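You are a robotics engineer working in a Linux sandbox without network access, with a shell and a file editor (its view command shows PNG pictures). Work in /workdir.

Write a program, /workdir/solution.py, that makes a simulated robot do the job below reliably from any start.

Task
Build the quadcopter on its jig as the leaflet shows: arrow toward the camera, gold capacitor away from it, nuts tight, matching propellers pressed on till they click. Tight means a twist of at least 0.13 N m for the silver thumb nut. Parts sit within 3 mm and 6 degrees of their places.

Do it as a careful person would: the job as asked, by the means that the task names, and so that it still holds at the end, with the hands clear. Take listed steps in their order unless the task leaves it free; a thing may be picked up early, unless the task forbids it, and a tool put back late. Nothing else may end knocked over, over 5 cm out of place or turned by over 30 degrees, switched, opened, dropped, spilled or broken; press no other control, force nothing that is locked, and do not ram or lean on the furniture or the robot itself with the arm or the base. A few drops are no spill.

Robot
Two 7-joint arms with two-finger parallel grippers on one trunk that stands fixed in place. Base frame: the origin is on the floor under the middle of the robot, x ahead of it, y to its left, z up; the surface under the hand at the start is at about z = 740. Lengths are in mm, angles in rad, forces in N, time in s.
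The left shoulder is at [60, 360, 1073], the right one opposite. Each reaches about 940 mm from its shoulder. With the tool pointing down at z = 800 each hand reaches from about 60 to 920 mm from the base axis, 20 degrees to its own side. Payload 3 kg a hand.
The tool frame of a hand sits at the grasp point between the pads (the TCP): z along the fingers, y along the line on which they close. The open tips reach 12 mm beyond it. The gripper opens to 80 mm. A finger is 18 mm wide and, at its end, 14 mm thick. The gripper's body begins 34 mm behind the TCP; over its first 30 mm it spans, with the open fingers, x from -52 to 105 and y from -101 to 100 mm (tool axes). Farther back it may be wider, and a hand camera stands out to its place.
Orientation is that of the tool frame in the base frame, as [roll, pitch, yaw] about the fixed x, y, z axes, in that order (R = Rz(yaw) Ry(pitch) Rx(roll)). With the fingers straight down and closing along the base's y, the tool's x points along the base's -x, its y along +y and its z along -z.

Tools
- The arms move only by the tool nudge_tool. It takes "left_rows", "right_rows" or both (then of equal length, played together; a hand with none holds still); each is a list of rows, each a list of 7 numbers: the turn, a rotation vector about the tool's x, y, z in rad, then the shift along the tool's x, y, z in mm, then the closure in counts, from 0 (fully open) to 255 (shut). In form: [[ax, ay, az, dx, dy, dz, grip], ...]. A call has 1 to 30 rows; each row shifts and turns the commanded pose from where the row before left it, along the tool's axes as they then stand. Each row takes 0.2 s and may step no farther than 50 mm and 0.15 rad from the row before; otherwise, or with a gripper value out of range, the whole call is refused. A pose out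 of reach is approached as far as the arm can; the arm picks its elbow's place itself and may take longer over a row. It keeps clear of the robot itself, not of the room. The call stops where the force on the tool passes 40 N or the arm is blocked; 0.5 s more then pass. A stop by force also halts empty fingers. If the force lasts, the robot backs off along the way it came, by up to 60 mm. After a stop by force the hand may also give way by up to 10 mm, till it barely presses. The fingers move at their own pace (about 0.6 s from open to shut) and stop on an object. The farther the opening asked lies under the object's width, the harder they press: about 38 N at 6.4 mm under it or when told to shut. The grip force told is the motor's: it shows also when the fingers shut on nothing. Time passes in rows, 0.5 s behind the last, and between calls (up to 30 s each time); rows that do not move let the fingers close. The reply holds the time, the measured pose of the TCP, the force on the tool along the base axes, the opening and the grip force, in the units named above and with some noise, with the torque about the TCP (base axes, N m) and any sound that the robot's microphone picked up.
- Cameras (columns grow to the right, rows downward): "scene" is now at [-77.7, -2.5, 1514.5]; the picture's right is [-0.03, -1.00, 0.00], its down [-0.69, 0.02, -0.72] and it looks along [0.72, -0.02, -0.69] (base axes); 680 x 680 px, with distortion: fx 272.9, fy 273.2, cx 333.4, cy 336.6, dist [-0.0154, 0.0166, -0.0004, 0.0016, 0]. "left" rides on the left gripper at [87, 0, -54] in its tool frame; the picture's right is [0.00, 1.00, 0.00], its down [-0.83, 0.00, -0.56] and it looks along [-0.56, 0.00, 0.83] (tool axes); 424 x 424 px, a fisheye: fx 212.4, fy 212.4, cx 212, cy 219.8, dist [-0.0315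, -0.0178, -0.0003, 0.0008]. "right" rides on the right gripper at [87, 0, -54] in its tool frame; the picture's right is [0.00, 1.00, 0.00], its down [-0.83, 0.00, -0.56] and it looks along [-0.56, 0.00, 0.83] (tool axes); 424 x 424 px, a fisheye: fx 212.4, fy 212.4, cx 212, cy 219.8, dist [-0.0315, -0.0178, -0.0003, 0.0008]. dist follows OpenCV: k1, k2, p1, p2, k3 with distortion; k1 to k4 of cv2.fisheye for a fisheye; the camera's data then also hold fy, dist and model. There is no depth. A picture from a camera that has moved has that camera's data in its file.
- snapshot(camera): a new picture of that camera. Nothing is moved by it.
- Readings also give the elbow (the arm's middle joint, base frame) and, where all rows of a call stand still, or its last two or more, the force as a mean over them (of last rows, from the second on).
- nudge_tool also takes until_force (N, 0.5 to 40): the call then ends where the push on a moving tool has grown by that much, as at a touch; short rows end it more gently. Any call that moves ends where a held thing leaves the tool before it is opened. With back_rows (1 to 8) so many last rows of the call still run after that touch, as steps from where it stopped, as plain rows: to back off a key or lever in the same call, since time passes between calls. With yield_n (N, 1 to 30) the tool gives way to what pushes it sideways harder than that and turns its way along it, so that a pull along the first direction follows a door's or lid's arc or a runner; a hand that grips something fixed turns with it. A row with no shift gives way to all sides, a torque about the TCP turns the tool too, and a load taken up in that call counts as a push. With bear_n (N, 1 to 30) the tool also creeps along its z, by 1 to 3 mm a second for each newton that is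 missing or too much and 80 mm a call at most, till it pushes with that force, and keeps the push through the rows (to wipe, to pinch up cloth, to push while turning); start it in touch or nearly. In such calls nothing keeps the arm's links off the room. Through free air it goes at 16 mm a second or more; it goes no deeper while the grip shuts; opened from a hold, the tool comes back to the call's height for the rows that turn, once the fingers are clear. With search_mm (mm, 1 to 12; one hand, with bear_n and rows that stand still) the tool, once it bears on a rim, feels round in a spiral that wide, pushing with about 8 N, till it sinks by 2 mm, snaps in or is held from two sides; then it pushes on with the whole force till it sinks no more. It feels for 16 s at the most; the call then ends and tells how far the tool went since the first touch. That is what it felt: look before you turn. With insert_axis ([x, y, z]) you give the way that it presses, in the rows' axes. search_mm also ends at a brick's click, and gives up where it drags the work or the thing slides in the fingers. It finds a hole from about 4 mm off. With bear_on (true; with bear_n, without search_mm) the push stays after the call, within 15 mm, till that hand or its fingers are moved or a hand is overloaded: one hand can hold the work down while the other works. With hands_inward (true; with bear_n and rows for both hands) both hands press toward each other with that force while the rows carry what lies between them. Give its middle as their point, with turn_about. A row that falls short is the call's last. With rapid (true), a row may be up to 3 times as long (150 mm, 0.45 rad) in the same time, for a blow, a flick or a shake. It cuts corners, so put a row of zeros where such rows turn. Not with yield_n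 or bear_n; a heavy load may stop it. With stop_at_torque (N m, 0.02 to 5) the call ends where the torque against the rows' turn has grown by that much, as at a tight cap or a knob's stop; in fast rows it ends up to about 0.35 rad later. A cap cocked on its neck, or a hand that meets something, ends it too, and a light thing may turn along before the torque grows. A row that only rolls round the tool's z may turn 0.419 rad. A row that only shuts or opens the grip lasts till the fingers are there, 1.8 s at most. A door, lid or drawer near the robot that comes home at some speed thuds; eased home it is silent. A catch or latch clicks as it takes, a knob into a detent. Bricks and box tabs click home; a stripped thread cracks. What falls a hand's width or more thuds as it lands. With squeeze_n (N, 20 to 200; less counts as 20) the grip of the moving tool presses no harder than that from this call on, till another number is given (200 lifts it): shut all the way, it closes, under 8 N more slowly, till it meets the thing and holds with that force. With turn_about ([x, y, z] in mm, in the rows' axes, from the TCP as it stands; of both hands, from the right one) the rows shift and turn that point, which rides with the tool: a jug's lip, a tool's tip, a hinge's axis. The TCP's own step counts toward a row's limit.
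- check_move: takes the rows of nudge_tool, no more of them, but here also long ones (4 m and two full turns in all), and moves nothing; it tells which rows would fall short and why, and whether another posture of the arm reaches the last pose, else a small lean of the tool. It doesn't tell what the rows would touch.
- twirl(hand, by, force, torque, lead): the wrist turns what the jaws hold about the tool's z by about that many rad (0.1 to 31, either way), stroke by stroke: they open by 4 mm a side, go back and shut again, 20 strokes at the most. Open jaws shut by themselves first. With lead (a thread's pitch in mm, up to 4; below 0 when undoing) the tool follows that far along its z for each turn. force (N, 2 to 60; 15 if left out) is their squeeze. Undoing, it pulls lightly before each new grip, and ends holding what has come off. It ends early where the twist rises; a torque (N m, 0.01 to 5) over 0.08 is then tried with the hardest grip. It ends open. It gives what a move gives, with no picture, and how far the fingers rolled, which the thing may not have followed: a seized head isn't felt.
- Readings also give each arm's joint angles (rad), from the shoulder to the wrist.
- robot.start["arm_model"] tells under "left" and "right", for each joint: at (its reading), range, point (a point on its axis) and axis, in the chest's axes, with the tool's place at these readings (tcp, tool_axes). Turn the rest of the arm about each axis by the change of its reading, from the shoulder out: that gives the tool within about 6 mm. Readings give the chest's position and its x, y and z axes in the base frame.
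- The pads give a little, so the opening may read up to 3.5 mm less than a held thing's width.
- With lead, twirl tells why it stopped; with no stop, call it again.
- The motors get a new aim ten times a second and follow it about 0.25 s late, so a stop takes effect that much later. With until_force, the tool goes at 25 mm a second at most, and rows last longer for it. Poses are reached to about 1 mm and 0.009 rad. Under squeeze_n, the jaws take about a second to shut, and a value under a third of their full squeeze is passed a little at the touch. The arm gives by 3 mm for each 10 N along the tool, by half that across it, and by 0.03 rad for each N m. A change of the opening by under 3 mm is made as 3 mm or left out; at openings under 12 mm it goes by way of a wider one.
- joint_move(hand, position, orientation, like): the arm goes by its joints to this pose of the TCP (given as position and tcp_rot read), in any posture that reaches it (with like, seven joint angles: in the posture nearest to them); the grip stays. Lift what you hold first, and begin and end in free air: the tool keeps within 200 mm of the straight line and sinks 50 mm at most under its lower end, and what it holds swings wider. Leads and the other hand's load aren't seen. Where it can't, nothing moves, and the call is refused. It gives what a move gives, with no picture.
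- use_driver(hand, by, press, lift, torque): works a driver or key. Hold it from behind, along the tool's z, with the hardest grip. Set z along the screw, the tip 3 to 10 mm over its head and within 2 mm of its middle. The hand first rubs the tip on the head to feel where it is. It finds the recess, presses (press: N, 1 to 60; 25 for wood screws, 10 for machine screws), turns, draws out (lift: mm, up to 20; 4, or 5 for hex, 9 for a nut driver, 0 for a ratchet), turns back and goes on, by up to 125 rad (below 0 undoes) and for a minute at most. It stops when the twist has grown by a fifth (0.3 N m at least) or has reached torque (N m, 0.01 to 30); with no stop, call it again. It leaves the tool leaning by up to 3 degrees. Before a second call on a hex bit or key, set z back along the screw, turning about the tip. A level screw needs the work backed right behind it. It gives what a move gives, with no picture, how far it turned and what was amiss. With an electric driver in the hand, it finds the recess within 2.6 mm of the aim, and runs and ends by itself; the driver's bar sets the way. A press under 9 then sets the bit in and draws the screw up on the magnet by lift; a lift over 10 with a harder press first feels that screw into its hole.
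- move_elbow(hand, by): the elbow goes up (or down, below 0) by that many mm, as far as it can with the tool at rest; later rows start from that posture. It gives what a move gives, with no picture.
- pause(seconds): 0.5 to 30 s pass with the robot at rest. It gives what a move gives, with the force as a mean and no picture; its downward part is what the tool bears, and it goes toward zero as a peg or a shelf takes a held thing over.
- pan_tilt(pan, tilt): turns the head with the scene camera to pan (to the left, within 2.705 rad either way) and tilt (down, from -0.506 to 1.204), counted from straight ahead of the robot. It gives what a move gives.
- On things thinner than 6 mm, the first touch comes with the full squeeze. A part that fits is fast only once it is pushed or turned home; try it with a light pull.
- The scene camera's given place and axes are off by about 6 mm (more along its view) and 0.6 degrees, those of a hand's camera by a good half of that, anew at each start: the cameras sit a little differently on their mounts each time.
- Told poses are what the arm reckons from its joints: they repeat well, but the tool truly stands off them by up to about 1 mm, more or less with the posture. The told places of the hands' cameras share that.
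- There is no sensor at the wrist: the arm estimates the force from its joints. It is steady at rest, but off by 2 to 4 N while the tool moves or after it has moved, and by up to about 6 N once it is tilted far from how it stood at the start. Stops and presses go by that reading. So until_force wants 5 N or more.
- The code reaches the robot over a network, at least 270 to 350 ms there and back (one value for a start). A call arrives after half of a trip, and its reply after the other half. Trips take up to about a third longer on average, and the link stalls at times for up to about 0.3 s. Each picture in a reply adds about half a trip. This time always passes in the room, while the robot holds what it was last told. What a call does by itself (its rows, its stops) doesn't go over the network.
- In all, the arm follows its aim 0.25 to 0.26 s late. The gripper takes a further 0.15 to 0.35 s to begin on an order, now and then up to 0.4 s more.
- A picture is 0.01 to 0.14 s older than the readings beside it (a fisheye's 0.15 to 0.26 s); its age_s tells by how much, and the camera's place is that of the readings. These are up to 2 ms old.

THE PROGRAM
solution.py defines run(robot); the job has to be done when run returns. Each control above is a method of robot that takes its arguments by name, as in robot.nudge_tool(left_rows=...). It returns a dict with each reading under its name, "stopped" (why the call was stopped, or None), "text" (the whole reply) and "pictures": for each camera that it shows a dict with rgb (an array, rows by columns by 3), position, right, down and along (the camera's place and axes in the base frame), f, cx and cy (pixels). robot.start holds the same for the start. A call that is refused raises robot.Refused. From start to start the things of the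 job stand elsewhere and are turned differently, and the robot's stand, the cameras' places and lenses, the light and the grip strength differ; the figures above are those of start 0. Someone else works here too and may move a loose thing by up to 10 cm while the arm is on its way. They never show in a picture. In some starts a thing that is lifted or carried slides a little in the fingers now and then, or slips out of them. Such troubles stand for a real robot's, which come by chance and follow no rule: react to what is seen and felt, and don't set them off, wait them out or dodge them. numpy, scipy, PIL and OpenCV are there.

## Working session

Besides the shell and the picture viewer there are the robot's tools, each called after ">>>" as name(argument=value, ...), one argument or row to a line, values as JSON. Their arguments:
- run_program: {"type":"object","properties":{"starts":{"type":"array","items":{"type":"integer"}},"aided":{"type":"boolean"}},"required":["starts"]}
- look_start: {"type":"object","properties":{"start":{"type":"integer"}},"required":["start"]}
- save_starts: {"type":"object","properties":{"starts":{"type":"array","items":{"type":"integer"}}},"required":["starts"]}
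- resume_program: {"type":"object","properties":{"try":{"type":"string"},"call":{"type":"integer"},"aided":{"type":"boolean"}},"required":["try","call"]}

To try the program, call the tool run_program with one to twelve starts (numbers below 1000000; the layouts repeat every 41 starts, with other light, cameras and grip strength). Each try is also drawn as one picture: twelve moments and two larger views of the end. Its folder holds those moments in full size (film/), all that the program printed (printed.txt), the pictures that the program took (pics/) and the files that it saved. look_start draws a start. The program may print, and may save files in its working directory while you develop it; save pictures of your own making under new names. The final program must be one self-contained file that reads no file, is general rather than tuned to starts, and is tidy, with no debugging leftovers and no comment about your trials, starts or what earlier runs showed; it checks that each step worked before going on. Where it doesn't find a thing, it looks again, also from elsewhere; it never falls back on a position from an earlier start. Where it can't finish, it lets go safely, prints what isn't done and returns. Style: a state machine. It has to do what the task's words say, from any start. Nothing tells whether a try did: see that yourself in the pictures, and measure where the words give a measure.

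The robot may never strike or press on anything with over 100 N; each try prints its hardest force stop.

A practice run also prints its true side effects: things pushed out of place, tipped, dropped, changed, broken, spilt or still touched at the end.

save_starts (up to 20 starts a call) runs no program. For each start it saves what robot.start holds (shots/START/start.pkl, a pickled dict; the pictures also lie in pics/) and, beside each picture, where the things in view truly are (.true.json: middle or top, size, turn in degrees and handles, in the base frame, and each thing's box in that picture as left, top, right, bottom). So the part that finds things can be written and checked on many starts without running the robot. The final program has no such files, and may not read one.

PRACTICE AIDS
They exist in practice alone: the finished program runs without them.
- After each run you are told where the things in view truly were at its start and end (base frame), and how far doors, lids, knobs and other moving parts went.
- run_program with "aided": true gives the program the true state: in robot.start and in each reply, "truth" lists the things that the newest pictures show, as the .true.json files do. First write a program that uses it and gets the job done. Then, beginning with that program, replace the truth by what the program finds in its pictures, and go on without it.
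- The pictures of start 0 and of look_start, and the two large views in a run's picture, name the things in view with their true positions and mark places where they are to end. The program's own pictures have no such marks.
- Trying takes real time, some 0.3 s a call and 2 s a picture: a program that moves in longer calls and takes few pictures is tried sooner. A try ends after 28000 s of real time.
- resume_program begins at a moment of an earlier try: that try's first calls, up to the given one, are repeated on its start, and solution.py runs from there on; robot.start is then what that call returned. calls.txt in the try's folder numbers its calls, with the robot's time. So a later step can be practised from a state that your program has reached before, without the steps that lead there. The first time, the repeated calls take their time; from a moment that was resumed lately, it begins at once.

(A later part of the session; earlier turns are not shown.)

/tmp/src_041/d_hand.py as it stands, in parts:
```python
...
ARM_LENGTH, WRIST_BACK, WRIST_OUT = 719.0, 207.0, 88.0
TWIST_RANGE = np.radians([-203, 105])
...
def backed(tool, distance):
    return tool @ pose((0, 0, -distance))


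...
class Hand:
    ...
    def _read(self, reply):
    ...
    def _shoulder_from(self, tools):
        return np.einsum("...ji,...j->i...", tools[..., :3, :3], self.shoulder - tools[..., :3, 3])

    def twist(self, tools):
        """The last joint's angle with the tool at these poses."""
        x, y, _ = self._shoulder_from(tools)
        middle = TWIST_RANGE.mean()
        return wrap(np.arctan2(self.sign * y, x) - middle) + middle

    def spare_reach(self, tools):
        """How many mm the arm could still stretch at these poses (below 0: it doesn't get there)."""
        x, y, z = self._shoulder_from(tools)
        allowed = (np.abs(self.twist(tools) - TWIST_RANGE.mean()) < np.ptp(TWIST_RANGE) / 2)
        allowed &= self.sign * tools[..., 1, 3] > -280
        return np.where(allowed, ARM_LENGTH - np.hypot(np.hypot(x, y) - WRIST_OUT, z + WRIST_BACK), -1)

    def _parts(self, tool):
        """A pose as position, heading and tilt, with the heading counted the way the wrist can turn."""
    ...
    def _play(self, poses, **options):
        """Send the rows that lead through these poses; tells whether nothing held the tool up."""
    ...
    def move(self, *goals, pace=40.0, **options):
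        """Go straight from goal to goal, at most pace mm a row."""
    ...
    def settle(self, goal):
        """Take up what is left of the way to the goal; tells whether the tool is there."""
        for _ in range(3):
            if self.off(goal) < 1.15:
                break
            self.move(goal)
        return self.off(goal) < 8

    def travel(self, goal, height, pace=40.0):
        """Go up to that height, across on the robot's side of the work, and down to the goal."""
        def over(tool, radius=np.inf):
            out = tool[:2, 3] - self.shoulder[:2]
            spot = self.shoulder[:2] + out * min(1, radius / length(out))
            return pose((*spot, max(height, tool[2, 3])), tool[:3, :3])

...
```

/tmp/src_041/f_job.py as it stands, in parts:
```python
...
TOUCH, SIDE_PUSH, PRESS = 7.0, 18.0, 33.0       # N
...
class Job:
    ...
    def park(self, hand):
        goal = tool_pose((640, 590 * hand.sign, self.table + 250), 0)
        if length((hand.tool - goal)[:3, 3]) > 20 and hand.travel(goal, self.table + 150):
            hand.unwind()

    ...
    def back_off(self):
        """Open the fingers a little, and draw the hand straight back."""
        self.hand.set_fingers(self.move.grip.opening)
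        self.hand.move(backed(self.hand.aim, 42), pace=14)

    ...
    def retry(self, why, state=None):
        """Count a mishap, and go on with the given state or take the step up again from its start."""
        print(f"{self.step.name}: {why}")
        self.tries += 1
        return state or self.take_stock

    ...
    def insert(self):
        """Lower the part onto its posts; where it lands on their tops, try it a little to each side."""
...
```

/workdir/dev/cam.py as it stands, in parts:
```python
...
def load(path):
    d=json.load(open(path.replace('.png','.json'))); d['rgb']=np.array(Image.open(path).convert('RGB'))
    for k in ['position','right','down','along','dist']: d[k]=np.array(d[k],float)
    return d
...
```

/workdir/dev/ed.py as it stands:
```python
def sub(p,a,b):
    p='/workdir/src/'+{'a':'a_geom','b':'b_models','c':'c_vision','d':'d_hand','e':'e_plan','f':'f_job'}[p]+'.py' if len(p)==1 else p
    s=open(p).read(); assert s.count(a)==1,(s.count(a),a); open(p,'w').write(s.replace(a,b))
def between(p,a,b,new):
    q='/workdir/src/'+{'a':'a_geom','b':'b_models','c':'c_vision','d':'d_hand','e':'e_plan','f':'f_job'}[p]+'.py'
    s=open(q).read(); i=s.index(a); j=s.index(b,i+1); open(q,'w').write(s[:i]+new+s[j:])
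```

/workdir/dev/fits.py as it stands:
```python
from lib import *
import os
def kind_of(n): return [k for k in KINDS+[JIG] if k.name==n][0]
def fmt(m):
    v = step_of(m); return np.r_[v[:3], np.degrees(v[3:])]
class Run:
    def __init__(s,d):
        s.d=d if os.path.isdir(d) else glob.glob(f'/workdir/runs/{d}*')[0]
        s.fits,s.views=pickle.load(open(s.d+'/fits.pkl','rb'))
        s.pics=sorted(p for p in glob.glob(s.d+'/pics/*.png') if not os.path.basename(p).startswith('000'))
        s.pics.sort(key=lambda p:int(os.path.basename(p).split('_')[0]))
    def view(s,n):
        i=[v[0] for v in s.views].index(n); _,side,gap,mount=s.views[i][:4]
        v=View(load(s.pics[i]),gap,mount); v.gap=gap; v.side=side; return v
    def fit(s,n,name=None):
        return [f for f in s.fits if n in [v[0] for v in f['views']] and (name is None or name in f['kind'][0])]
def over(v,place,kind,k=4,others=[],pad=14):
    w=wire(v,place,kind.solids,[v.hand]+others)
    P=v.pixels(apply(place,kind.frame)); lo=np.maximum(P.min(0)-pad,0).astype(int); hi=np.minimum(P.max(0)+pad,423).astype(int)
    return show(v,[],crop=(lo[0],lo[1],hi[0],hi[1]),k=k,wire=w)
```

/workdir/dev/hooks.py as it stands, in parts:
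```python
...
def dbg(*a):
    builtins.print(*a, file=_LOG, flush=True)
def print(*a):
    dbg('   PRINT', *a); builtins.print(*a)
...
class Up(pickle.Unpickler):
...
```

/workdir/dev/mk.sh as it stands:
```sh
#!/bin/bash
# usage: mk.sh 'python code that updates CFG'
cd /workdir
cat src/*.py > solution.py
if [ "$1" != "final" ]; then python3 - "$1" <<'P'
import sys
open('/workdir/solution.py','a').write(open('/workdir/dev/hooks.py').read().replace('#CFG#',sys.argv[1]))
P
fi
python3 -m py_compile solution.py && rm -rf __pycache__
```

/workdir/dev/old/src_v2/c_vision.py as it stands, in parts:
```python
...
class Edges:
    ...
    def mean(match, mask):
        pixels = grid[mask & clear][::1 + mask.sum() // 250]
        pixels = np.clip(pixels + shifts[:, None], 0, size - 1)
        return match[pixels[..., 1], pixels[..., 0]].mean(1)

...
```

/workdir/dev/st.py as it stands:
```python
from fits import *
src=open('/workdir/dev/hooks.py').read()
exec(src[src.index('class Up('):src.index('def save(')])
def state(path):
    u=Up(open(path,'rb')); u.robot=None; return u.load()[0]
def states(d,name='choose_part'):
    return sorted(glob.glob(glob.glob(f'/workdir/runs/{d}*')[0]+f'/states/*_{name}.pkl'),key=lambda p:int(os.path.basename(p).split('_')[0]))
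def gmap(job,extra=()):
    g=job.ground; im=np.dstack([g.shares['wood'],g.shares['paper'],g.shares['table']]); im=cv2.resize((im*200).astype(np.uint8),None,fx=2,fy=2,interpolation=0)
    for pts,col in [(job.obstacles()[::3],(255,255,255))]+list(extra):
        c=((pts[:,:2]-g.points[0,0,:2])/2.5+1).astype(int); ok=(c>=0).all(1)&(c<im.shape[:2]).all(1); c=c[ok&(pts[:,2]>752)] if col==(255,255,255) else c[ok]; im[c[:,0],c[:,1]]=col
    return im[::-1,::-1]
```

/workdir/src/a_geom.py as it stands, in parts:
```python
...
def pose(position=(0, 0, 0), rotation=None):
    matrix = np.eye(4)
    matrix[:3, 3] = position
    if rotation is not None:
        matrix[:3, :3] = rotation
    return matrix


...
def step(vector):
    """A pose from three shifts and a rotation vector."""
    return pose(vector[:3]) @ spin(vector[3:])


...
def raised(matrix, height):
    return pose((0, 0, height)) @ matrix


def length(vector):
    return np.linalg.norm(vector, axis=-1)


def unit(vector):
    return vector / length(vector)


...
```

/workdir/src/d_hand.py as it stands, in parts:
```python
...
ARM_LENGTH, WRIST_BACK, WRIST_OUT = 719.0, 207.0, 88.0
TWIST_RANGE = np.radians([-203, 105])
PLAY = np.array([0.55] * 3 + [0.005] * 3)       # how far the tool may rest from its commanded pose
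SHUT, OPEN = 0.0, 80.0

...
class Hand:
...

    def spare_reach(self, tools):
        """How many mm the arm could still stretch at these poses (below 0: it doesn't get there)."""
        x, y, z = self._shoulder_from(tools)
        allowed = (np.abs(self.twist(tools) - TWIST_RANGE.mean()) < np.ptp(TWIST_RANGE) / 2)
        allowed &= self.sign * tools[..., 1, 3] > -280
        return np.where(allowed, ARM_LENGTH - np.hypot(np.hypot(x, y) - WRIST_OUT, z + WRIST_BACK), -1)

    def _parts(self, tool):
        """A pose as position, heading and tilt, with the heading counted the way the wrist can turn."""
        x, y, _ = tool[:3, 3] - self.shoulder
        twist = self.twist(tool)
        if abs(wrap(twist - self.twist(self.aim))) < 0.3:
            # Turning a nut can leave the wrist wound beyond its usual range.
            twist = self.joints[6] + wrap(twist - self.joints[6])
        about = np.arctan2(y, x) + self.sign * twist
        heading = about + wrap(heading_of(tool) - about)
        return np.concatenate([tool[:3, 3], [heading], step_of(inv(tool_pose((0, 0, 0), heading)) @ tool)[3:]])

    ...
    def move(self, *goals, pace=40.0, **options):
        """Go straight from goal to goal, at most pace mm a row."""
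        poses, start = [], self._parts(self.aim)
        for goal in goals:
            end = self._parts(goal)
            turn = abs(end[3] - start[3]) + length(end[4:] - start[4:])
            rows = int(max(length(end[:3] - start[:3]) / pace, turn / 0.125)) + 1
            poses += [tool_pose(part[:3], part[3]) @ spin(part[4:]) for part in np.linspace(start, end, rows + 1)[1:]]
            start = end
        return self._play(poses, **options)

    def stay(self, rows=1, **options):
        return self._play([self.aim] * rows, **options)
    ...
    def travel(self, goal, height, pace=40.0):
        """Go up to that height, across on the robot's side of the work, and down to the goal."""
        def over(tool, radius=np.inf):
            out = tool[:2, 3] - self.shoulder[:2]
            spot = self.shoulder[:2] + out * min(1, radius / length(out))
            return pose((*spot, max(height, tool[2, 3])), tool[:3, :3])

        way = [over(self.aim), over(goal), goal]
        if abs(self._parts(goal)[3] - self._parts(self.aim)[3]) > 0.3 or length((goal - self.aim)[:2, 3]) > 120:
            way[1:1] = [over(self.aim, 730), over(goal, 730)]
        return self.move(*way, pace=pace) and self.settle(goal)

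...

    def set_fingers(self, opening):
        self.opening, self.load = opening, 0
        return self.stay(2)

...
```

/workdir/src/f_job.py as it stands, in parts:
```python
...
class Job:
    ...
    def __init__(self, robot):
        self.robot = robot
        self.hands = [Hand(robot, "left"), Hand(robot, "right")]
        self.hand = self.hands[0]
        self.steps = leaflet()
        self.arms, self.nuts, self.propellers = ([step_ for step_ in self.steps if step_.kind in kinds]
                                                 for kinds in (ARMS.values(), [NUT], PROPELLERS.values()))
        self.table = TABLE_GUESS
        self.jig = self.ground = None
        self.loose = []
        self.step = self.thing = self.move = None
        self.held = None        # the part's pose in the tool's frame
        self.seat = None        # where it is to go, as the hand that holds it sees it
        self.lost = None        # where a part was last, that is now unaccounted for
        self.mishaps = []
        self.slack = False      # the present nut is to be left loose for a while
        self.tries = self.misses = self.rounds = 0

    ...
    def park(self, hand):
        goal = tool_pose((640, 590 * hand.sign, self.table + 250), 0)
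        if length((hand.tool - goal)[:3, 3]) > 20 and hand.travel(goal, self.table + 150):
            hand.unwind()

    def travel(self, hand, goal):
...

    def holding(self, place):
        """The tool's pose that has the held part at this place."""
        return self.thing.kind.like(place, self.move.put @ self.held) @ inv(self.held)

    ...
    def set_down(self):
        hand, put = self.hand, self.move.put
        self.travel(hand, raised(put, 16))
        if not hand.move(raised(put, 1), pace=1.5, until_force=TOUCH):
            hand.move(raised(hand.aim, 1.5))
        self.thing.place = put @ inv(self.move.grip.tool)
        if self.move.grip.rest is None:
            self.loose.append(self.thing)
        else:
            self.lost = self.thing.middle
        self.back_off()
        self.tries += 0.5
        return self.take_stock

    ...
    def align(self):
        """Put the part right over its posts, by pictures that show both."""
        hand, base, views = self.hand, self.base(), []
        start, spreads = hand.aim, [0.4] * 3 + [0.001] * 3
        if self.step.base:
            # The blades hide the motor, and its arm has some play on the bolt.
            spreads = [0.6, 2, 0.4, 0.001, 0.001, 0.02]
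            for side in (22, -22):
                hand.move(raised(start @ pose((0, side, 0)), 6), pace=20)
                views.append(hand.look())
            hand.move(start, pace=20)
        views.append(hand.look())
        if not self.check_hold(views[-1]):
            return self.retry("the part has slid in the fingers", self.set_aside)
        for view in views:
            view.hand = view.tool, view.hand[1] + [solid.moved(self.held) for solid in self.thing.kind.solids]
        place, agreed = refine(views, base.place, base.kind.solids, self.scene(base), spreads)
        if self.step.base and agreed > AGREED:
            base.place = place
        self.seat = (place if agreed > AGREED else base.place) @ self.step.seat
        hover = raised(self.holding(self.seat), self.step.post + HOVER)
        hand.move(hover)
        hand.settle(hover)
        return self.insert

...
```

```bash
cd /workdir; for r in 041_start13 041_start15 041_start27 038_start17 038_start25 038_start26; do grep -B1 "out of reach" runs/$r/log.txt | sed -E 's/ F\[[^]]*\] M\[[^]]*\]//' | cut -c1-260; done; cd dev; export OMP_NUM_THREADS=1; cat > t_q4.py <<'P'
from st import *
import pickle
S=pickle.load(open(glob.glob('/workdir/shots/*/start.pkl')[0],'rb'))
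print([ (j['range']) for j in S['arm_model']['right']['joints']] if 'joints' in S['arm_model']['right'] else S['arm_model']['right']['range'])
rows=[]
for d in sorted(glob.glob('/workdir/runs/04[01]_*')+glob.glob('/workdir/runs/038_*')):
    for p in glob.glob(d+'/states/*_align.pkl')+glob.glob(d+'/states/*_insert.pkl')+glob.glob(d+'/states/*_press_home.pkl')+glob.glob(d+'/states/*_inspect.pkl'):
        job=state(p); h=job.hand; q=h.joints
        L=np.sqrt(326.6**2+392.8**2+2*326.6*392.8*np.cos(q[3]-0.467))
        rows.append((float(h.spare_reach(h.tool)),719.4-L,q[3],q[2],d[-11:],os.path.basename(p),job.step.name,h.side))
rows.sort()
for r in rows[:60]: print('%.1f %.1f q4 %.2f q3 %.2f'%r[:4],*r[4:])
pickle.dump(rows,open('/tmp/q4.pkl','wb'))
P
time python3 t_q4.py
```

```text
[600] align far left propeller (2634s cpu 64)
   #603 t1776.5 nudge_tool {} -> p[843.7, 73.1, 821.1] g16.1/32.6 {'left hand out of reach, approached as far as the arm can': 'row 3 (row 3: the arm is stretched; short by 8.0 mm and 0.0 rad)'}
[945] align far right propeller (3552s cpu 88)
   #948 t2640.4 nudge_tool {} -> p[842.4, -72.1, 821.9] g16.0/37.2 {'right hand out of reach, approached as far as the arm can': 'row 3 (row 3: the arm is stretched; short by 3.0 mm and 0.0 rad)'}
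[630] align far right propeller (2749s cpu 77)
   #631 t1921.6 nudge_tool {} -> p[845.2, -72.9, 822.3] g16.0/29.9 {'right hand out of reach, approached as far as the arm can': 'row 2 (row 2: the arm is stretched; short by 3.0 mm and 0.0 rad)'}
[672] align far right propeller (2183s cpu 96)
   #673 t2112.8 nudge_tool {} -> p[845.9, -70.3, 820.5] g16.0/43.6 {'right hand out of reach, approached as far as the arm can': 'row 2 (row 2: the arm is stretched; short by 3.0 mm and 0.0 rad)'}
[612] align far right propeller (1892s cpu 65)
   #613 t1920.2 nudge_tool {} -> p[846.7, -71.9, 821.7] g15.8/34.4 {'right hand out of reach, approached as far as the arm can': 'row 2 (row 2: the arm is stretched; short by 4.0 mm and 0.0 rad)'}
--
[722] align far left propeller (2109s cpu 68)
   #725 t2100.0 nudge_tool {} -> p[844.4, 71.8, 822.9] g15.8/34.0 {'left hand out of reach, approached as far as the arm can': 'row 3 (row 3: the arm is stretched; short by 6.0 mm and 0.0 rad)'}
[535] align far right propeller (1713s cpu 61)
   #536 t1723.9 nudge_tool {} -> p[844.5, -70.5, 820.3] g16.1/38.2 {'right hand out of reach, approached as far as the arm can': 'row 2 (row 2: the arm is stretched; short by 5.0 mm and 0.0 rad)'}
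[[-2.86234, 2.86234], [-1.72788, 1.72788], [-2.86234, 2.86234], [0.10472, 3.03687], [-2.86234, 2.86234], [-0.57596, 3.12414], [-3.64774, 2.07694]]
-1.0 16.0 q4 0.89 q3 -0.22 040_start23 737_inspect.pkl far right nut right
-1.0 16.8 q4 0.90 q3 -0.20 041_start27 440_inspect.pkl far right nut right
-1.0 18.1 q4 0.92 q3 -0.20 041_start20 396_inspect.pkl far right nut right
-1.0 58.2 q4 1.28 q3 1.45 038_start23 616_inspect.pkl near left nut left
-1.0 59.8 q4 1.29 q3 1.47 038_start18 462_inspect.pkl near left nut left
-1.0 66.7 q4 1.34 q3 0.67 041_start20 483_inspect.pkl near left nut left
-1.0 67.8 q4 1.35 q3 0.67 038_start14 453_inspect.pkl near left nut left
-1.0 73.3 q4 1.38 q3 -0.27 041_start15 818_inspect.pkl near right nut right
8.5 8.6 q4 0.78 q3 -0.57 038_start25 627_press_home.pkl far right propeller right
8.6 8.4 q4 0.78 q3 -0.58 038_start25 620_insert.pkl far right propeller right
9.8 9.9 q4 0.80 q3 0.24 038_start19 352_inspect.pkl far left nut left
9.8 10.5 q4 0.81 q3 -0.37 041_start13 491_insert.pkl far right propeller right
9.8 9.9 q4 0.80 q3 -0.41 041_start27 641_press_home.pkl far right propeller right
10.4 10.8 q4 0.81 q3 -0.29 041_start16 564_insert.pkl far right propeller right
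10.5 10.8 q4 0.81 q3 -0.41 041_start27 640_insert.pkl far right propeller right
10.5 10.9 q4 0.82 q3 -0.38 038_start26 545_press_home.pkl far right propeller right
10.5 10.3 q4 0.81 q3 -0.28 041_start16 565_press_home.pkl far right propeller right
10.7 10.2 q4 0.81 q3 0.04 041_start13 600_align.pkl far left propeller left
10.7 10.6 q4 0.81 q3 -0.46 038_start25 732_press_home.pkl far left propeller left
10.9 11.5 q4 0.11 q3 -0.78 041_start21 676_inspect.pkl far right propeller right
11.2 11.7 q4 0.10 q3 -0.50 041_start21 664_insert.pkl far right propeller right
11.3 11.7 q4 0.83 q3 -0.39 038_start26 543_insert.pkl far right propeller right
11.3 11.7 q4 0.83 q3 -0.37 041_start13 498_press_home.pkl far right propeller right
11.7 11.7 q4 0.83 q3 -0.46 038_start25 731_insert.pkl far left propeller left
11.8 11.8 q4 0.83 q3 -0.41 038_start17 687_press_home.pkl far right propeller right
11.8 12.0 q4 0.83 q3 -0.06 041_start16 398_inspect.pkl far right nut right
11.8 12.0 q4 0.10 q3 -0.65 041_start21 665_press_home.pkl far right propeller right
11.9 10.8 q4 0.81 q3 0.20 041_start13 611_press_home.pkl far left propeller left
12.1 12.2 q4 0.84 q3 -0.47 038_start25 722_align.pkl far left propeller left
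12.2 11.5 q4 0.83 q3 0.24 041_start15 954_press_home.pkl far right propeller right
12.2 11.1 q4 0.82 q3 0.21 041_start13 610_insert.pkl far left propeller left
12.4 11.8 q4 0.83 q3 0.36 041_start13 310_inspect.pkl far left nut left
12.5 13.2 q4 0.85 q3 -0.23 038_start19 125_insert.pkl far right motor arm right
12.6 12.8 q4 0.85 q3 -0.06 040_start23 1013_press_home.pkl far right propeller right
12.6 12.6 q4 0.84 q3 -0.42 038_start17 680_insert.pkl far right propeller right
12.6 12.9 q4 0.85 q3 0.23 041_start21 517_inspect.pkl far right nut right
12.8 13.4 q4 0.85 q3 -0.17 038_start22 95_insert.pkl far right motor arm right
12.9 12.2 q4 0.84 q3 0.48 038_start22 317_inspect.pkl far left nut left
13.0 11.5 q4 0.83 q3 0.32 041_start15 945_align.pkl far right propeller right
13.2 13.5 q4 0.86 q3 -0.00 041_start21 83_align.pkl far left motor arm left
13.2 14.1 q4 0.87 q3 -0.14 041_start20 111_align.pkl far right motor arm right
13.4 13.4 q4 0.85 q3 -0.08 038_start14 378_inspect.pkl far right nut right
13.5 13.0 q4 0.85 q3 0.34 038_start25 543_inspect.pkl far left nut left
13.5 13.9 q4 0.86 q3 -0.45 038_start26 535_align.pkl far right propeller right
13.5 12.9 q4 0.85 q3 0.32 038_start23 351_inspect.pkl far left nut left
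13.6 12.7 q4 0.84 q3 0.25 041_start15 953_insert.pkl far right propeller right
13.7 14.2 q4 0.87 q3 -0.23 038_start19 121_align.pkl far right motor arm right
13.7 13.7 q4 0.86 q3 -0.00 041_start21 85_insert.pkl far left motor arm left
13.8 13.7 q4 0.86 q3 0.02 041_start15 77_align.pkl far left motor arm left
13.8 13.7 q4 0.86 q3 0.02 041_start15 79_insert.pkl far left motor arm left
13.8 13.7 q4 0.86 q3 0.04 038_start19 85_align.pkl far left motor arm left
13.8 14.5 q4 0.87 q3 -0.14 038_start25 100_insert.pkl far right motor arm right
13.9 13.5 q4 0.86 q3 0.26 040_start23 682_inspect.pkl far left nut left
13.9 14.0 q4 0.86 q3 -0.00 038_start14 74_insert.pkl far left motor arm left
14.0 14.0 q4 0.86 q3 -0.17 038_start25 474_inspect.pkl far left nut left
14.0 14.2 q4 0.87 q3 0.22 040_start23 913_inspect.pkl far right nut right
14.1 14.2 q4 0.87 q3 -0.03 038_start22 74_align.pkl far left motor arm left
14.1 14.0 q4 0.86 q3 0.26 041_start15 484_inspect.pkl far right nut right
14.1 14.6 q4 0.87 q3 -0.14 041_start20 113_insert.pkl far right motor arm right
14.1 14.1 q4 0.87 q3 0.04 038_start19 87_insert.pkl far left motor arm left
real	0m7.727s
user	0m1.135s
sys	0m1.430s
```

```bash
cd /workdir; cat > /tmp/e3.py <<'P'
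import sys; sys.path.insert(0,'dev')
from ed import *
sub('d','''TWIST_RANGE = np.radians([-203, 105])
''','''TWIST_RANGE = np.radians([-203, 105])
ELBOW_STRAIGHT = 0.467                          # the fourth joint's angle at the arm's full stretch
''')
between('d','    def spare_reach(self, tools):','    def _parts(','''    def _slack(self, tools):
        x, y, z = self._shoulder_from(tools)
        return ARM_LENGTH - np.hypot(np.hypot(x, y) - WRIST_OUT, z + WRIST_BACK)

    def spare_reach(self, tools):
        """How many mm the arm could still stretch at these poses (below 0: it doesn't get there)."""
        allowed = np.abs(self.twist(tools) - TWIST_RANGE.mean()) < np.ptp(TWIST_RANGE) / 2
        return np.where(allowed & (self.sign * tools[..., 1, 3] > -280), self._slack(tools), -1)

    def within_reach(self, tool, spare=2):
        """The pose, drawn in as far as it takes to keep the elbow bent."""
        return pose(unit(self.shoulder - tool[:3, 3]) * max(spare - self._slack(tool), 0)) @ tool

''')
sub('d','''        return self._play(poses, **options)

    def stay''','''        return self._play([self.within_reach(tool) for tool in poses], **options)

    def stay''')
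between('d','        way = [over(self.aim), over(goal), goal]','    def set_fingers','''        if self.joints[3] < ELBOW_STRAIGHT:
            # An elbow that has gone past straight doesn't come back by moves of the tool.
            self.move(raised(over(self.aim), 60), pace=pace)
            self.unwind(over(self.aim, 730))
        way = [over(self.aim), over(goal), goal]
        if abs(self._parts(goal)[3] - self._parts(self.aim)[3]) > 0.3 or length((goal - self.aim)[:2, 3]) > 120:
            way[1:1] = [over(self.aim, 730), over(goal, 730)]
        return self.move(*way, pace=pace) and self.settle(goal)

    def unwind(self, goal):
        """Go by the joints to a pose in free air, in the posture that is most like the one at the start."""
        turn = Rotation.from_matrix(goal[:3, :3]).as_euler("xyz")
        with suppress(self.robot.Refused):
            self._read(self.robot.joint_move(hand=self.side, position=goal[:3, 3].tolist(),
                                             orientation=turn.tolist(), like=self.home))

''')
sub('f','''        if length((hand.tool - goal)[:3, 3]) > 20 and hand.travel(goal, self.table + 150):
            hand.unwind()
''','''        if length((hand.tool - goal)[:3, 3]) > 20 and hand.travel(goal, self.table + 150) and abs(hand.joints[2]) > 1:
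            hand.unwind(goal)
''')
sub('f','''                hand.move(raised(start @ pose((0, side, 0)), 6), pace=20)
''','''                hand.move(hand.within_reach(raised(start @ pose((0, side, 0)), 6), 7), pace=20)
''')
sub('f','''        self.travel(hand, raised(put, 16))
        if not hand.move(raised(put, 1)''','''        if not self.travel(hand, raised(put, 16)):
            self.mishaps.append(put)
            self.lower_away()
            return self.retry("the hand didn't get to where the part was to rest")
        if not hand.move(raised(put, 1)''')
sub('f','''    def holding(self, place):''','''    def lower_away(self):
        """Set the held part straight down, wherever the hand is."""
        hand = self.hand
        hand.load, self.lost = 0, hand.tool[:3, 3]
        hand.move(raised(hand.aim, self.table - hand.aim[2, 3]), pace=4, until_force=TOUCH)
        self.back_off()

    def holding(self, place):''')
sub('f','''        hand = self.hand
        if hand.load:
            hand.load = 0
            hand.move(raised(hand.aim, self.table - hand.aim[2, 3]), pace=4, until_force=TOUCH)
            self.back_off()
''','''        if self.hand.load:
            self.lower_away()
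''')
P
python3 /tmp/e3.py; awk 'length>120{print FILENAME": "FNR}' src/*.py; cd dev; export OMP_NUM_THREADS=1; python3 - <<'P'
from st import *
job=state('/workdir/runs/041_start21/states/656_align.pkl'); h=job.hand; start=h.aim
print(h.spare_reach(start))
for side in (22,-22):
    g=raised(start @ pose((0, side, 0)), 6); w=h.within_reach(g,7); print(h._slack(g),h._slack(w),(w-start)[:3,3],(g-start)[:3,3])
P
ls /workdir/runs/041_start21/states | sort -n | head -4
```

```text
15.172153513375747
-2.5500710763303687 6.792832528888766 [ 3.66 15.1   8.8 ] [12.25 18.27  6.08]
33.82958441233836 33.82958441233836 [-12.25 -18.27   5.92] [-12.25 -18.27   5.92]
0_find_jig.pkl
4_calibrate.pkl
42_survey.pkl
70_choose_part.pkl
```

```bash
cd /workdir; cat > dev/p_elbow.py <<'P'
u2 = Up(open('/workdir/runs/041_start21/states/656_align.pkl', 'rb')); u2.robot = None; S = u2.load()[0].hand.aim
h = job.hands[1]; job.hand = h; h.opening = 30
for rep in range(2):
    job.travel(h, S); dbg('AT', h.tool[:3, 3], h.joints)
    for k in range(12):
        far = raised(S @ pose((0, 20 + 1.5 * k, 0)), 6)
        h._play([raised(S @ pose((0, 11, 0)), 3), far]); dbg('OUT', k, h._slack(far), h.tool[:3, 3], h.joints)
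        h._play([S @ pose((0, 11, 0)), S]); dbg('BACK', h.tool[:3, 3], h.joints)
        if h.joints[3] < ELBOW_STRAIGHT: break
    if rep: h.move(backed(h.aim, 42), pace=14); dbg('BACKED', h.tool[:3, 3], h.joints)
    job.park(h); dbg('PARKED', h.tool[:3, 3], h.joints)
job.travel(h, S)
for side in (22, -22, 40, -22, 60, 0):
    h.move(raised(S @ pose((0, side, 0)), 6), pace=20); dbg('CLIPPED', side, h.tool[:3, 3], h.joints, h._slack(h.tool))
job.park(h)
P
dev/mk.sh "CFG.update(resume='/workdir/runs/041_start21/states/4_calibrate.pkl', call0=4, verbose=True, stop='True', patch=open('/workdir/dev/p_elbow.py').read())"
```

```text
(no output)
```

>>> resume_program(
  try="041_start21",
  call=4,
)

```text
start 21: the program ran to its end; ended at 130 s after 75 calls; force stops 0; side effects: none; picture: runs/042_start21/film.png
truly, at the start (base frame, mm): orange motor arm middle [680.0, 352.0, 778.0], turned -1.0 degrees; green motor arm middle [679.0, 292.0, 778.0], turned -1.0 degrees; orange motor arm middle [677.0, 172.0, 778.0], turned -1.0 degrees; green motor arm middle [678.0, 232.0, 778.0], turned -1.0 degrees; speed controller middle [793.0, -215.0, 763.0], turned -82.0 degrees; flight controller middle [879.0, -203.0, 763.0], turned -82.0 degrees; top plate middle [856.0, -332.0, 765.0], turned -82.0 degrees; red sleeve middle [708.0, -211.0, 763.0], turned -82.0 degrees; red sleeve middle [716.0, -270.0, 763.0], turned -82.0 degrees; red sleeve middle [724.0, -330.0, 763.0], turned -82.0 degrees; red sleeve middle [732.0, -389.0, 763.0], turned -82.0 degrees; small orange propeller middle [911.0, 365.0, 750.0], turned -2.0 degrees; small green propeller middle [852.0, 438.0, 750.0], turned 30.0 degrees; small orange propeller middle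 [910.0, 295.0, 750.0], turned -9.0 degrees; small green propeller middle [889.0, 131.0, 750.0], turned -31.0 degrees; silver thumb nut middle [644.0, -219.0, 755.0], turned -172.0 degrees
truly, at the end (base frame, mm): orange motor arm middle [680.0, 352.0, 778.0], turned -1.0 degrees; green motor arm middle [679.0, 292.0, 778.0], turned -1.0 degrees; orange motor arm middle [677.0, 172.0, 778.0], turned -1.0 degrees; green motor arm middle [678.0, 232.0, 778.0], turned -1.0 degrees; speed controller middle [793.0, -215.0, 763.0], turned -82.0 degrees; flight controller middle [879.0, -203.0, 763.0], turned -82.0 degrees; top plate middle [856.0, -332.0, 765.0], turned -82.0 degrees; red sleeve middle [708.0, -211.0, 763.0], turned -82.0 degrees; red sleeve middle [716.0, -270.0, 763.0], turned -82.0 degrees; red sleeve middle [724.0, -330.0, 763.0], turned -82.0 degrees; red sleeve middle [732.0, -389.0, 763.0], turned -82.0 degrees; small orange propeller middle [911.0, 365.0, 750.0], turned -2.0 degrees; small green propeller middle [852.0, 438.0, 750.0], turned 30.0 degrees; small orange propeller middle [910.0, 295.0, 750.0], turned -9.0 degrees; small green propeller middle [889.0, 131.0, 750.0], turned -31.0 degrees; silver thumb nut middle [644.0, -219.0, 755.0], turned -172.0 degrees
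```

```bash
cd /workdir; grep -E "^(AT|OUT|BACK|PARKED|CLIPPED)|joint_move|reach" runs/042_start21/log.txt | sed -E 's/ F\[[^]]*\] M\[[^]]*\]//' | cut -c1-250 | head -80
```

```text
AT [834.7 -87.3 817.3] [0.473, 1.192, -0.187, 0.888, -0.077, 0.911, 1.051]
OUT 0 -0.8797723710115406 [845.4 -71.  824.5] [0.45, 1.391, -0.182, 0.496, -0.065, 1.105, 1.047]
BACK [834.8 -87.2 817.4] [0.485, 1.192, -0.209, 0.892, -0.051, 0.908, 1.042]
OUT 1 -2.132354203316936 [844.1 -70.7 823.4] [0.466, 1.353, -0.204, 0.574, -0.044, 1.066, 1.045]
BACK [836.  -87.1 817.8] [0.483, 1.203, -0.209, 0.873, -0.051, 0.918, 1.04]
   #14 t28.6 nudge_tool {} -> p[845.7, -73.0, 822.8] g29.7/0.1 {'right hand out of reach, approached as far as the arm can': 'row 2 (row 2: the arm is stretched; short by 5.0 mm and 0.0 rad)'}
OUT 2 -3.3857883277382825 [845.7 -73.  822.8] [0.459, 1.367, -0.202, 0.548, -0.044, 1.077, 1.042]
BACK [834.6 -88.2 817.1] [0.483, 1.19, -0.209, 0.897, -0.052, 0.904, 1.04]
   #16 t31.3 nudge_tool {} -> p[845.2, -71.4, 822.3] g29.7/0.0 {'right hand out of reach, approached as far as the arm can': 'row 2 (row 2: the arm is stretched; short by 5.0 mm and 0.0 rad)'}
OUT 3 -4.6400707575260185 [845.2 -71.4 822.3] [0.45, 1.428, -0.206, 0.435, -0.038, 1.129, 1.042]
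BACK [834.  -87.9 817.7] [0.501, 1.19, -0.237, 0.901, -0.019, 0.902, 1.03]
   #18 t34.0 nudge_tool {} -> p[844.9, -71.1, 823.1] g29.7/0.0 {'right hand out of reach, approached as far as the arm can': 'row 2 (row 2: the arm is stretched; short by 6.0 mm and 0.0 rad)'}
OUT 4 -5.895197527909886 [844.9 -71.1 823.1] [0.452, 1.45, -0.227, 0.393, -0.014, 1.148, 1.037]
BACK [833.6 -87.3 816.8] [0.508, 1.192, -0.25, 0.904, -0.007, 0.901, 1.025]
   #20 t36.6 nudge_tool {} -> p[845.6, -71.2, 822.7] g29.7/0.1 {'right hand out of reach, approached as far as the arm can': 'row 2 (row 2: the arm is stretched; short by 7.0 mm and 0.0 rad)'}
OUT 5 -7.1511646959738755 [845.6 -71.2 822.7] [0.469, 1.391, -0.243, 0.508, -0.002, 1.094, 1.035]
BACK [833.6 -88.2 816.7] [0.506, 1.19, -0.25, 0.908, -0.007, 0.899, 1.025]
   #22 t39.3 nudge_tool {} -> p[845.5, -70.4, 822.6] g29.7/0.2 {'right hand out of reach, approached as far as the arm can': 'row 2 (row 2: the arm is stretched; short by 9.0 mm and 0.0 rad)'}
OUT 6 -8.407968340530033 [845.5 -70.4 822.6] [0.457, 1.431, -0.23, 0.433, -0.01, 1.127, 1.038]
BACK [833.2 -88.2 816.2] [0.51, 1.189, -0.255, 0.911, -0.002, 0.897, 1.023]
   #24 t41.9 nudge_tool {} -> p[845.4, -71.0, 822.8] g29.7/0.2 {'right hand out of reach, approached as far as the arm can': 'row 2 (row 2: the arm is stretched; short by 10.0 mm and 0.0 rad)'}
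OUT 7 -9.665604561993405 [845.4 -71.  822.8] [0.466, 1.401, -0.241, 0.489, -0.002, 1.105, 1.035]
BACK [834.6 -87.3 816.7] [0.503, 1.197, -0.246, 0.894, -0.01, 0.904, 1.026]
   #26 t44.5 nudge_tool {} -> p[845.5, -71.3, 821.5] g29.7/0.0 {'right hand out of reach, approached as far as the arm can': 'row 2 (row 2: the arm is stretched; short by 11.0 mm and 0.0 rad)'}
OUT 8 -10.924069482257323 [845.5 -71.3 821.5] [0.463, 1.408, -0.234, 0.476, -0.009, 1.108, 1.037]
BACK [833.6 -87.1 818.1] [0.506, 1.189, -0.246, 0.904, -0.01, 0.902, 1.026]
   #28 t47.4 nudge_tool {} -> p[845.5, -70.5, 823.0] g29.7/0.0 {'right hand out of reach, approached as far as the arm can': 'row 2 (row 2: the arm is stretched; short by 13.0 mm and 0.0 rad)'}
OUT 9 -12.183359244569829 [845.5 -70.5 823. ] [0.456, 1.422, -0.22, 0.445, -0.023, 1.124, 1.04]
BACK [833.6 -87.4 816.2] [0.508, 1.192, -0.25, 0.904, -0.005, 0.899, 1.025]
   #30 t50.0 nudge_tool {} -> p[845.4, -70.6, 822.8] g29.7/0.0 {'right hand out of reach, approached as far as the arm can': 'row 2 (row 2: the arm is stretched; short by 14.0 mm and 0.0 rad)'}
OUT 10 -13.44347001340941 [845.4 -70.6 822.8] [0.469, 1.395, -0.243, 0.503, 0.0, 1.096, 1.037]
BACK [834.1 -86.8 816.2] [0.506, 1.196, -0.25, 0.897, -0.007, 0.902, 1.026]
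   #32 t52.8 nudge_tool {} -> p[846.0, -70.6, 822.2] g29.7/0.0 {'right hand out of reach, approached as far as the arm can': 'row 2 (row 2: the arm is stretched; short by 15.0 mm and 0.0 rad)'}
OUT 11 -14.70439797436336 [846.  -70.6 822.2] [0.463, 1.417, -0.241, 0.459, -0.002, 1.114, 1.037]
BACK [833.9 -86.9 817.3] [0.504, 1.187, -0.241, 0.909, -0.017, 0.894, 1.031]
PARKED [ 640.2 -589.8  989.5] [-0.148, 0.316, -0.25, 1.876, 0.098, 0.96, -0.442]
AT [834.4 -86.8 817.9] [0.506, 1.197, -0.248, 0.887, -0.014, 0.911, 1.03]
OUT 0 -0.8797723710115406 [845.8 -70.9 824.7] [0.466, 1.403, -0.241, 0.48, -0.009, 1.112, 1.037]
BACK [834.3 -86.6 817.6] [0.504, 1.196, -0.244, 0.892, -0.017, 0.908, 1.03]
OUT 1 -2.132354203316936 [845.3 -71.3 824.1] [0.459, 1.428, -0.237, 0.435, -0.01, 1.131, 1.037]
BACK [835.5 -87.4 818.1] [0.515, 1.203, -0.269, 0.883, 0.01, 0.911, 1.019]
   #46 t76.4 nudge_tool {} -> p[844.9, -70.7, 823.6] g29.7/0.0 {'right hand out of reach, approached as far as the arm can': 'row 2 (row 2: the arm is stretched; short by 4.0 mm and 0.0 rad)'}
OUT 2 -3.3857883277382825 [844.9 -70.7 823.6] [0.473, 1.4, -0.258, 0.489, 0.012, 1.108, 1.033]
BACK [834.1 -88.6 816.8] [0.515, 1.194, -0.265, 0.902, 0.005, 0.902, 1.021]
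   #48 t79.0 nudge_tool {} -> p[845.3, -71.4, 822.9] g29.7/0.1 {'right hand out of reach, approached as far as the arm can': 'row 2 (row 2: the arm is stretched; short by 4.0 mm and 0.0 rad)'}
OUT 3 -4.6400707575260185 [845.3 -71.4 822.9] [0.459, 1.45, -0.251, 0.398, 0.005, 1.145, 1.035]
BACK [833.9 -87.7 817.7] [0.511, 1.192, -0.258, 0.902, -0.003, 0.902, 1.025]
   #50 t81.6 nudge_tool {} -> p[845.2, -70.6, 822.8] g29.7/0.1 {'right hand out of reach, approached as far as the arm can': 'row 2 (row 2: the arm is stretched; short by 5.0 mm and 0.0 rad)'}
OUT 4 -5.895197527909886 [845.2 -70.6 822.8] [0.461, 1.429, -0.241, 0.435, -0.007, 1.129, 1.038]
BACK [833.5 -87.4 816.6] [0.508, 1.192, -0.25, 0.904, -0.014, 0.901, 1.028]
   #52 t84.2 nudge_tool {} -> p[845.5, -71.7, 823.1] g29.7/0.1 {'right hand out of reach, approached as far as the arm can': 'row 2 (row 2: the arm is stretched; short by 7.0 mm and 0.0 rad)'}
OUT 5 -7.1511646959738755 [845.5 -71.7 823.1] [0.459, 1.433, -0.239, 0.426, -0.009, 1.133, 1.037]
BACK [833.7 -87.5 817.2] [0.513, 1.192, -0.258, 0.902, -0.003, 0.902, 1.025]
   #54 t86.7 nudge_tool {} -> p[844.6, -71.2, 821.8] g29.7/0.0 {'right hand out of reach, approached as far as the arm can': 'row 2 (row 2: the arm is stretched; short by 9.0 mm and 0.0 rad)'}
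OUT 6 -8.407968340530033 [844.6 -71.2 821.8] [0.476, 1.379, -0.253, 0.534, 0.012, 1.084, 1.031]
BACK [834.1 -87.2 817.6] [0.511, 1.192, -0.258, 0.901, 0.007, 0.901, 1.019]
   #56 t89.3 nudge_tool {} -> p[845.4, -70.8, 822.5] g29.7/0.1 {'right hand out of reach, approached as far as the arm can': 'row 2 (row 2: the arm is stretched; short by 11.0 mm and 0.0 rad)'}
OUT 7 -9.665604561993405 [845.4 -70.8 822.5] [0.471, 1.401, -0.258, 0.49, 0.019, 1.101, 1.031]
BACK [834.5 -88.3 817.1] [0.513, 1.192, -0.265, 0.904, 0.016, 0.899, 1.016]
   #58 t92.0 nudge_tool {} -> p[845.1, -70.5, 821.9] g29.7/0.0 {'right hand out of reach, approached as far as the arm can': 'row 2 (row 2: the arm is stretched; short by 11.0 mm and 0.0 rad)'}
OUT 8 -10.924069482257323 [845.1 -70.5 821.9] [0.476, 1.389, -0.264, 0.517, 0.026, 1.091, 1.03]
BACK [833.9 -88.3 817.4] [0.518, 1.19, -0.272, 0.911, 0.023, 0.895, 1.014]
   #60 t94.7 nudge_tool {} -> p[844.4, -69.7, 821.6] g29.7/0.1 {'right hand out of reach, approached as far as the arm can': 'row 2 (row 2: the arm is stretched; short by 13.0 mm and 0.0 rad)'}
OUT 9 -12.183359244569829 [844.4 -69.7 821.6] [0.469, 1.428, -0.262, 0.445, 0.016, 1.126, 1.035]
BACK [834.2 -88.3 817.5] [0.515, 1.196, -0.265, 0.899, 0.003, 0.906, 1.023]
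   #62 t97.2 nudge_tool {} -> p[844.9, -71.1, 821.9] g29.7/0.1 {'right hand out of reach, approached as far as the arm can': 'row 2 (row 2: the arm is stretched; short by 14.0 mm and 0.0 rad)'}
OUT 10 -13.44347001340941 [844.9 -71.1 821.9] [0.475, 1.386, -0.253, 0.52, 0.014, 1.091, 1.033]
BACK [833.3 -86.8 816.9] [0.511, 1.196, -0.258, 0.897, 0.009, 0.906, 1.021]
   #64 t100.0 nudge_tool {} -> p[845.0, -71.3, 821.7] g29.7/0.0 {'right hand out of reach, approached as far as the arm can': 'row 2 (row 2: the arm is stretched; short by 17.0 mm and 0.0 rad)'}
OUT 11 -14.70439797436336 [845.  -71.3 821.7] [0.475, 1.381, -0.251, 0.532, 0.012, 1.084, 1.031]
BACK [833.9 -88.3 816.6] [0.51, 1.194, -0.258, 0.901, 0.007, 0.904, 1.019]
BACKED [823.5 -81.4 857.5] [0.541, 1.075, -0.265, 1.014, -0.002, 0.913, 1.023]
PARKED [ 639.7 -589.8  989.4] [-0.117, 0.319, -0.283, 1.873, 0.108, 0.969, -0.445]
CLIPPED 22 [842.5 -71.4 825.5] [0.482, 1.328, -0.236, 0.614, -0.01, 1.058, 1.038] 1.2733433460213064
CLIPPED -22 [ 821.8 -105.8  824.1] [0.51, 1.079, -0.246, 1.094, -0.021, 0.822, 1.014] 34.524600161916055
CLIPPED 40 [839.5 -62.  829.5] [0.492, 1.326, -0.234, 0.609, -0.014, 1.066, 1.051] 1.0964931109861027
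CLIPPED -22 [ 821.9 -105.8  824.7] [0.51, 1.079, -0.244, 1.094, -0.023, 0.822, 1.016] 34.33661046394889
CLIPPED 60 [835.1 -51.6 833.5] [0.506, 1.319, -0.234, 0.611, -0.017, 1.075, 1.063] 1.3097537752264543
CLIPPED 0 [834.3 -87.8 823.6] [0.499, 1.182, -0.236, 0.899, -0.019, 0.915, 1.026] 16.090510012635377
```

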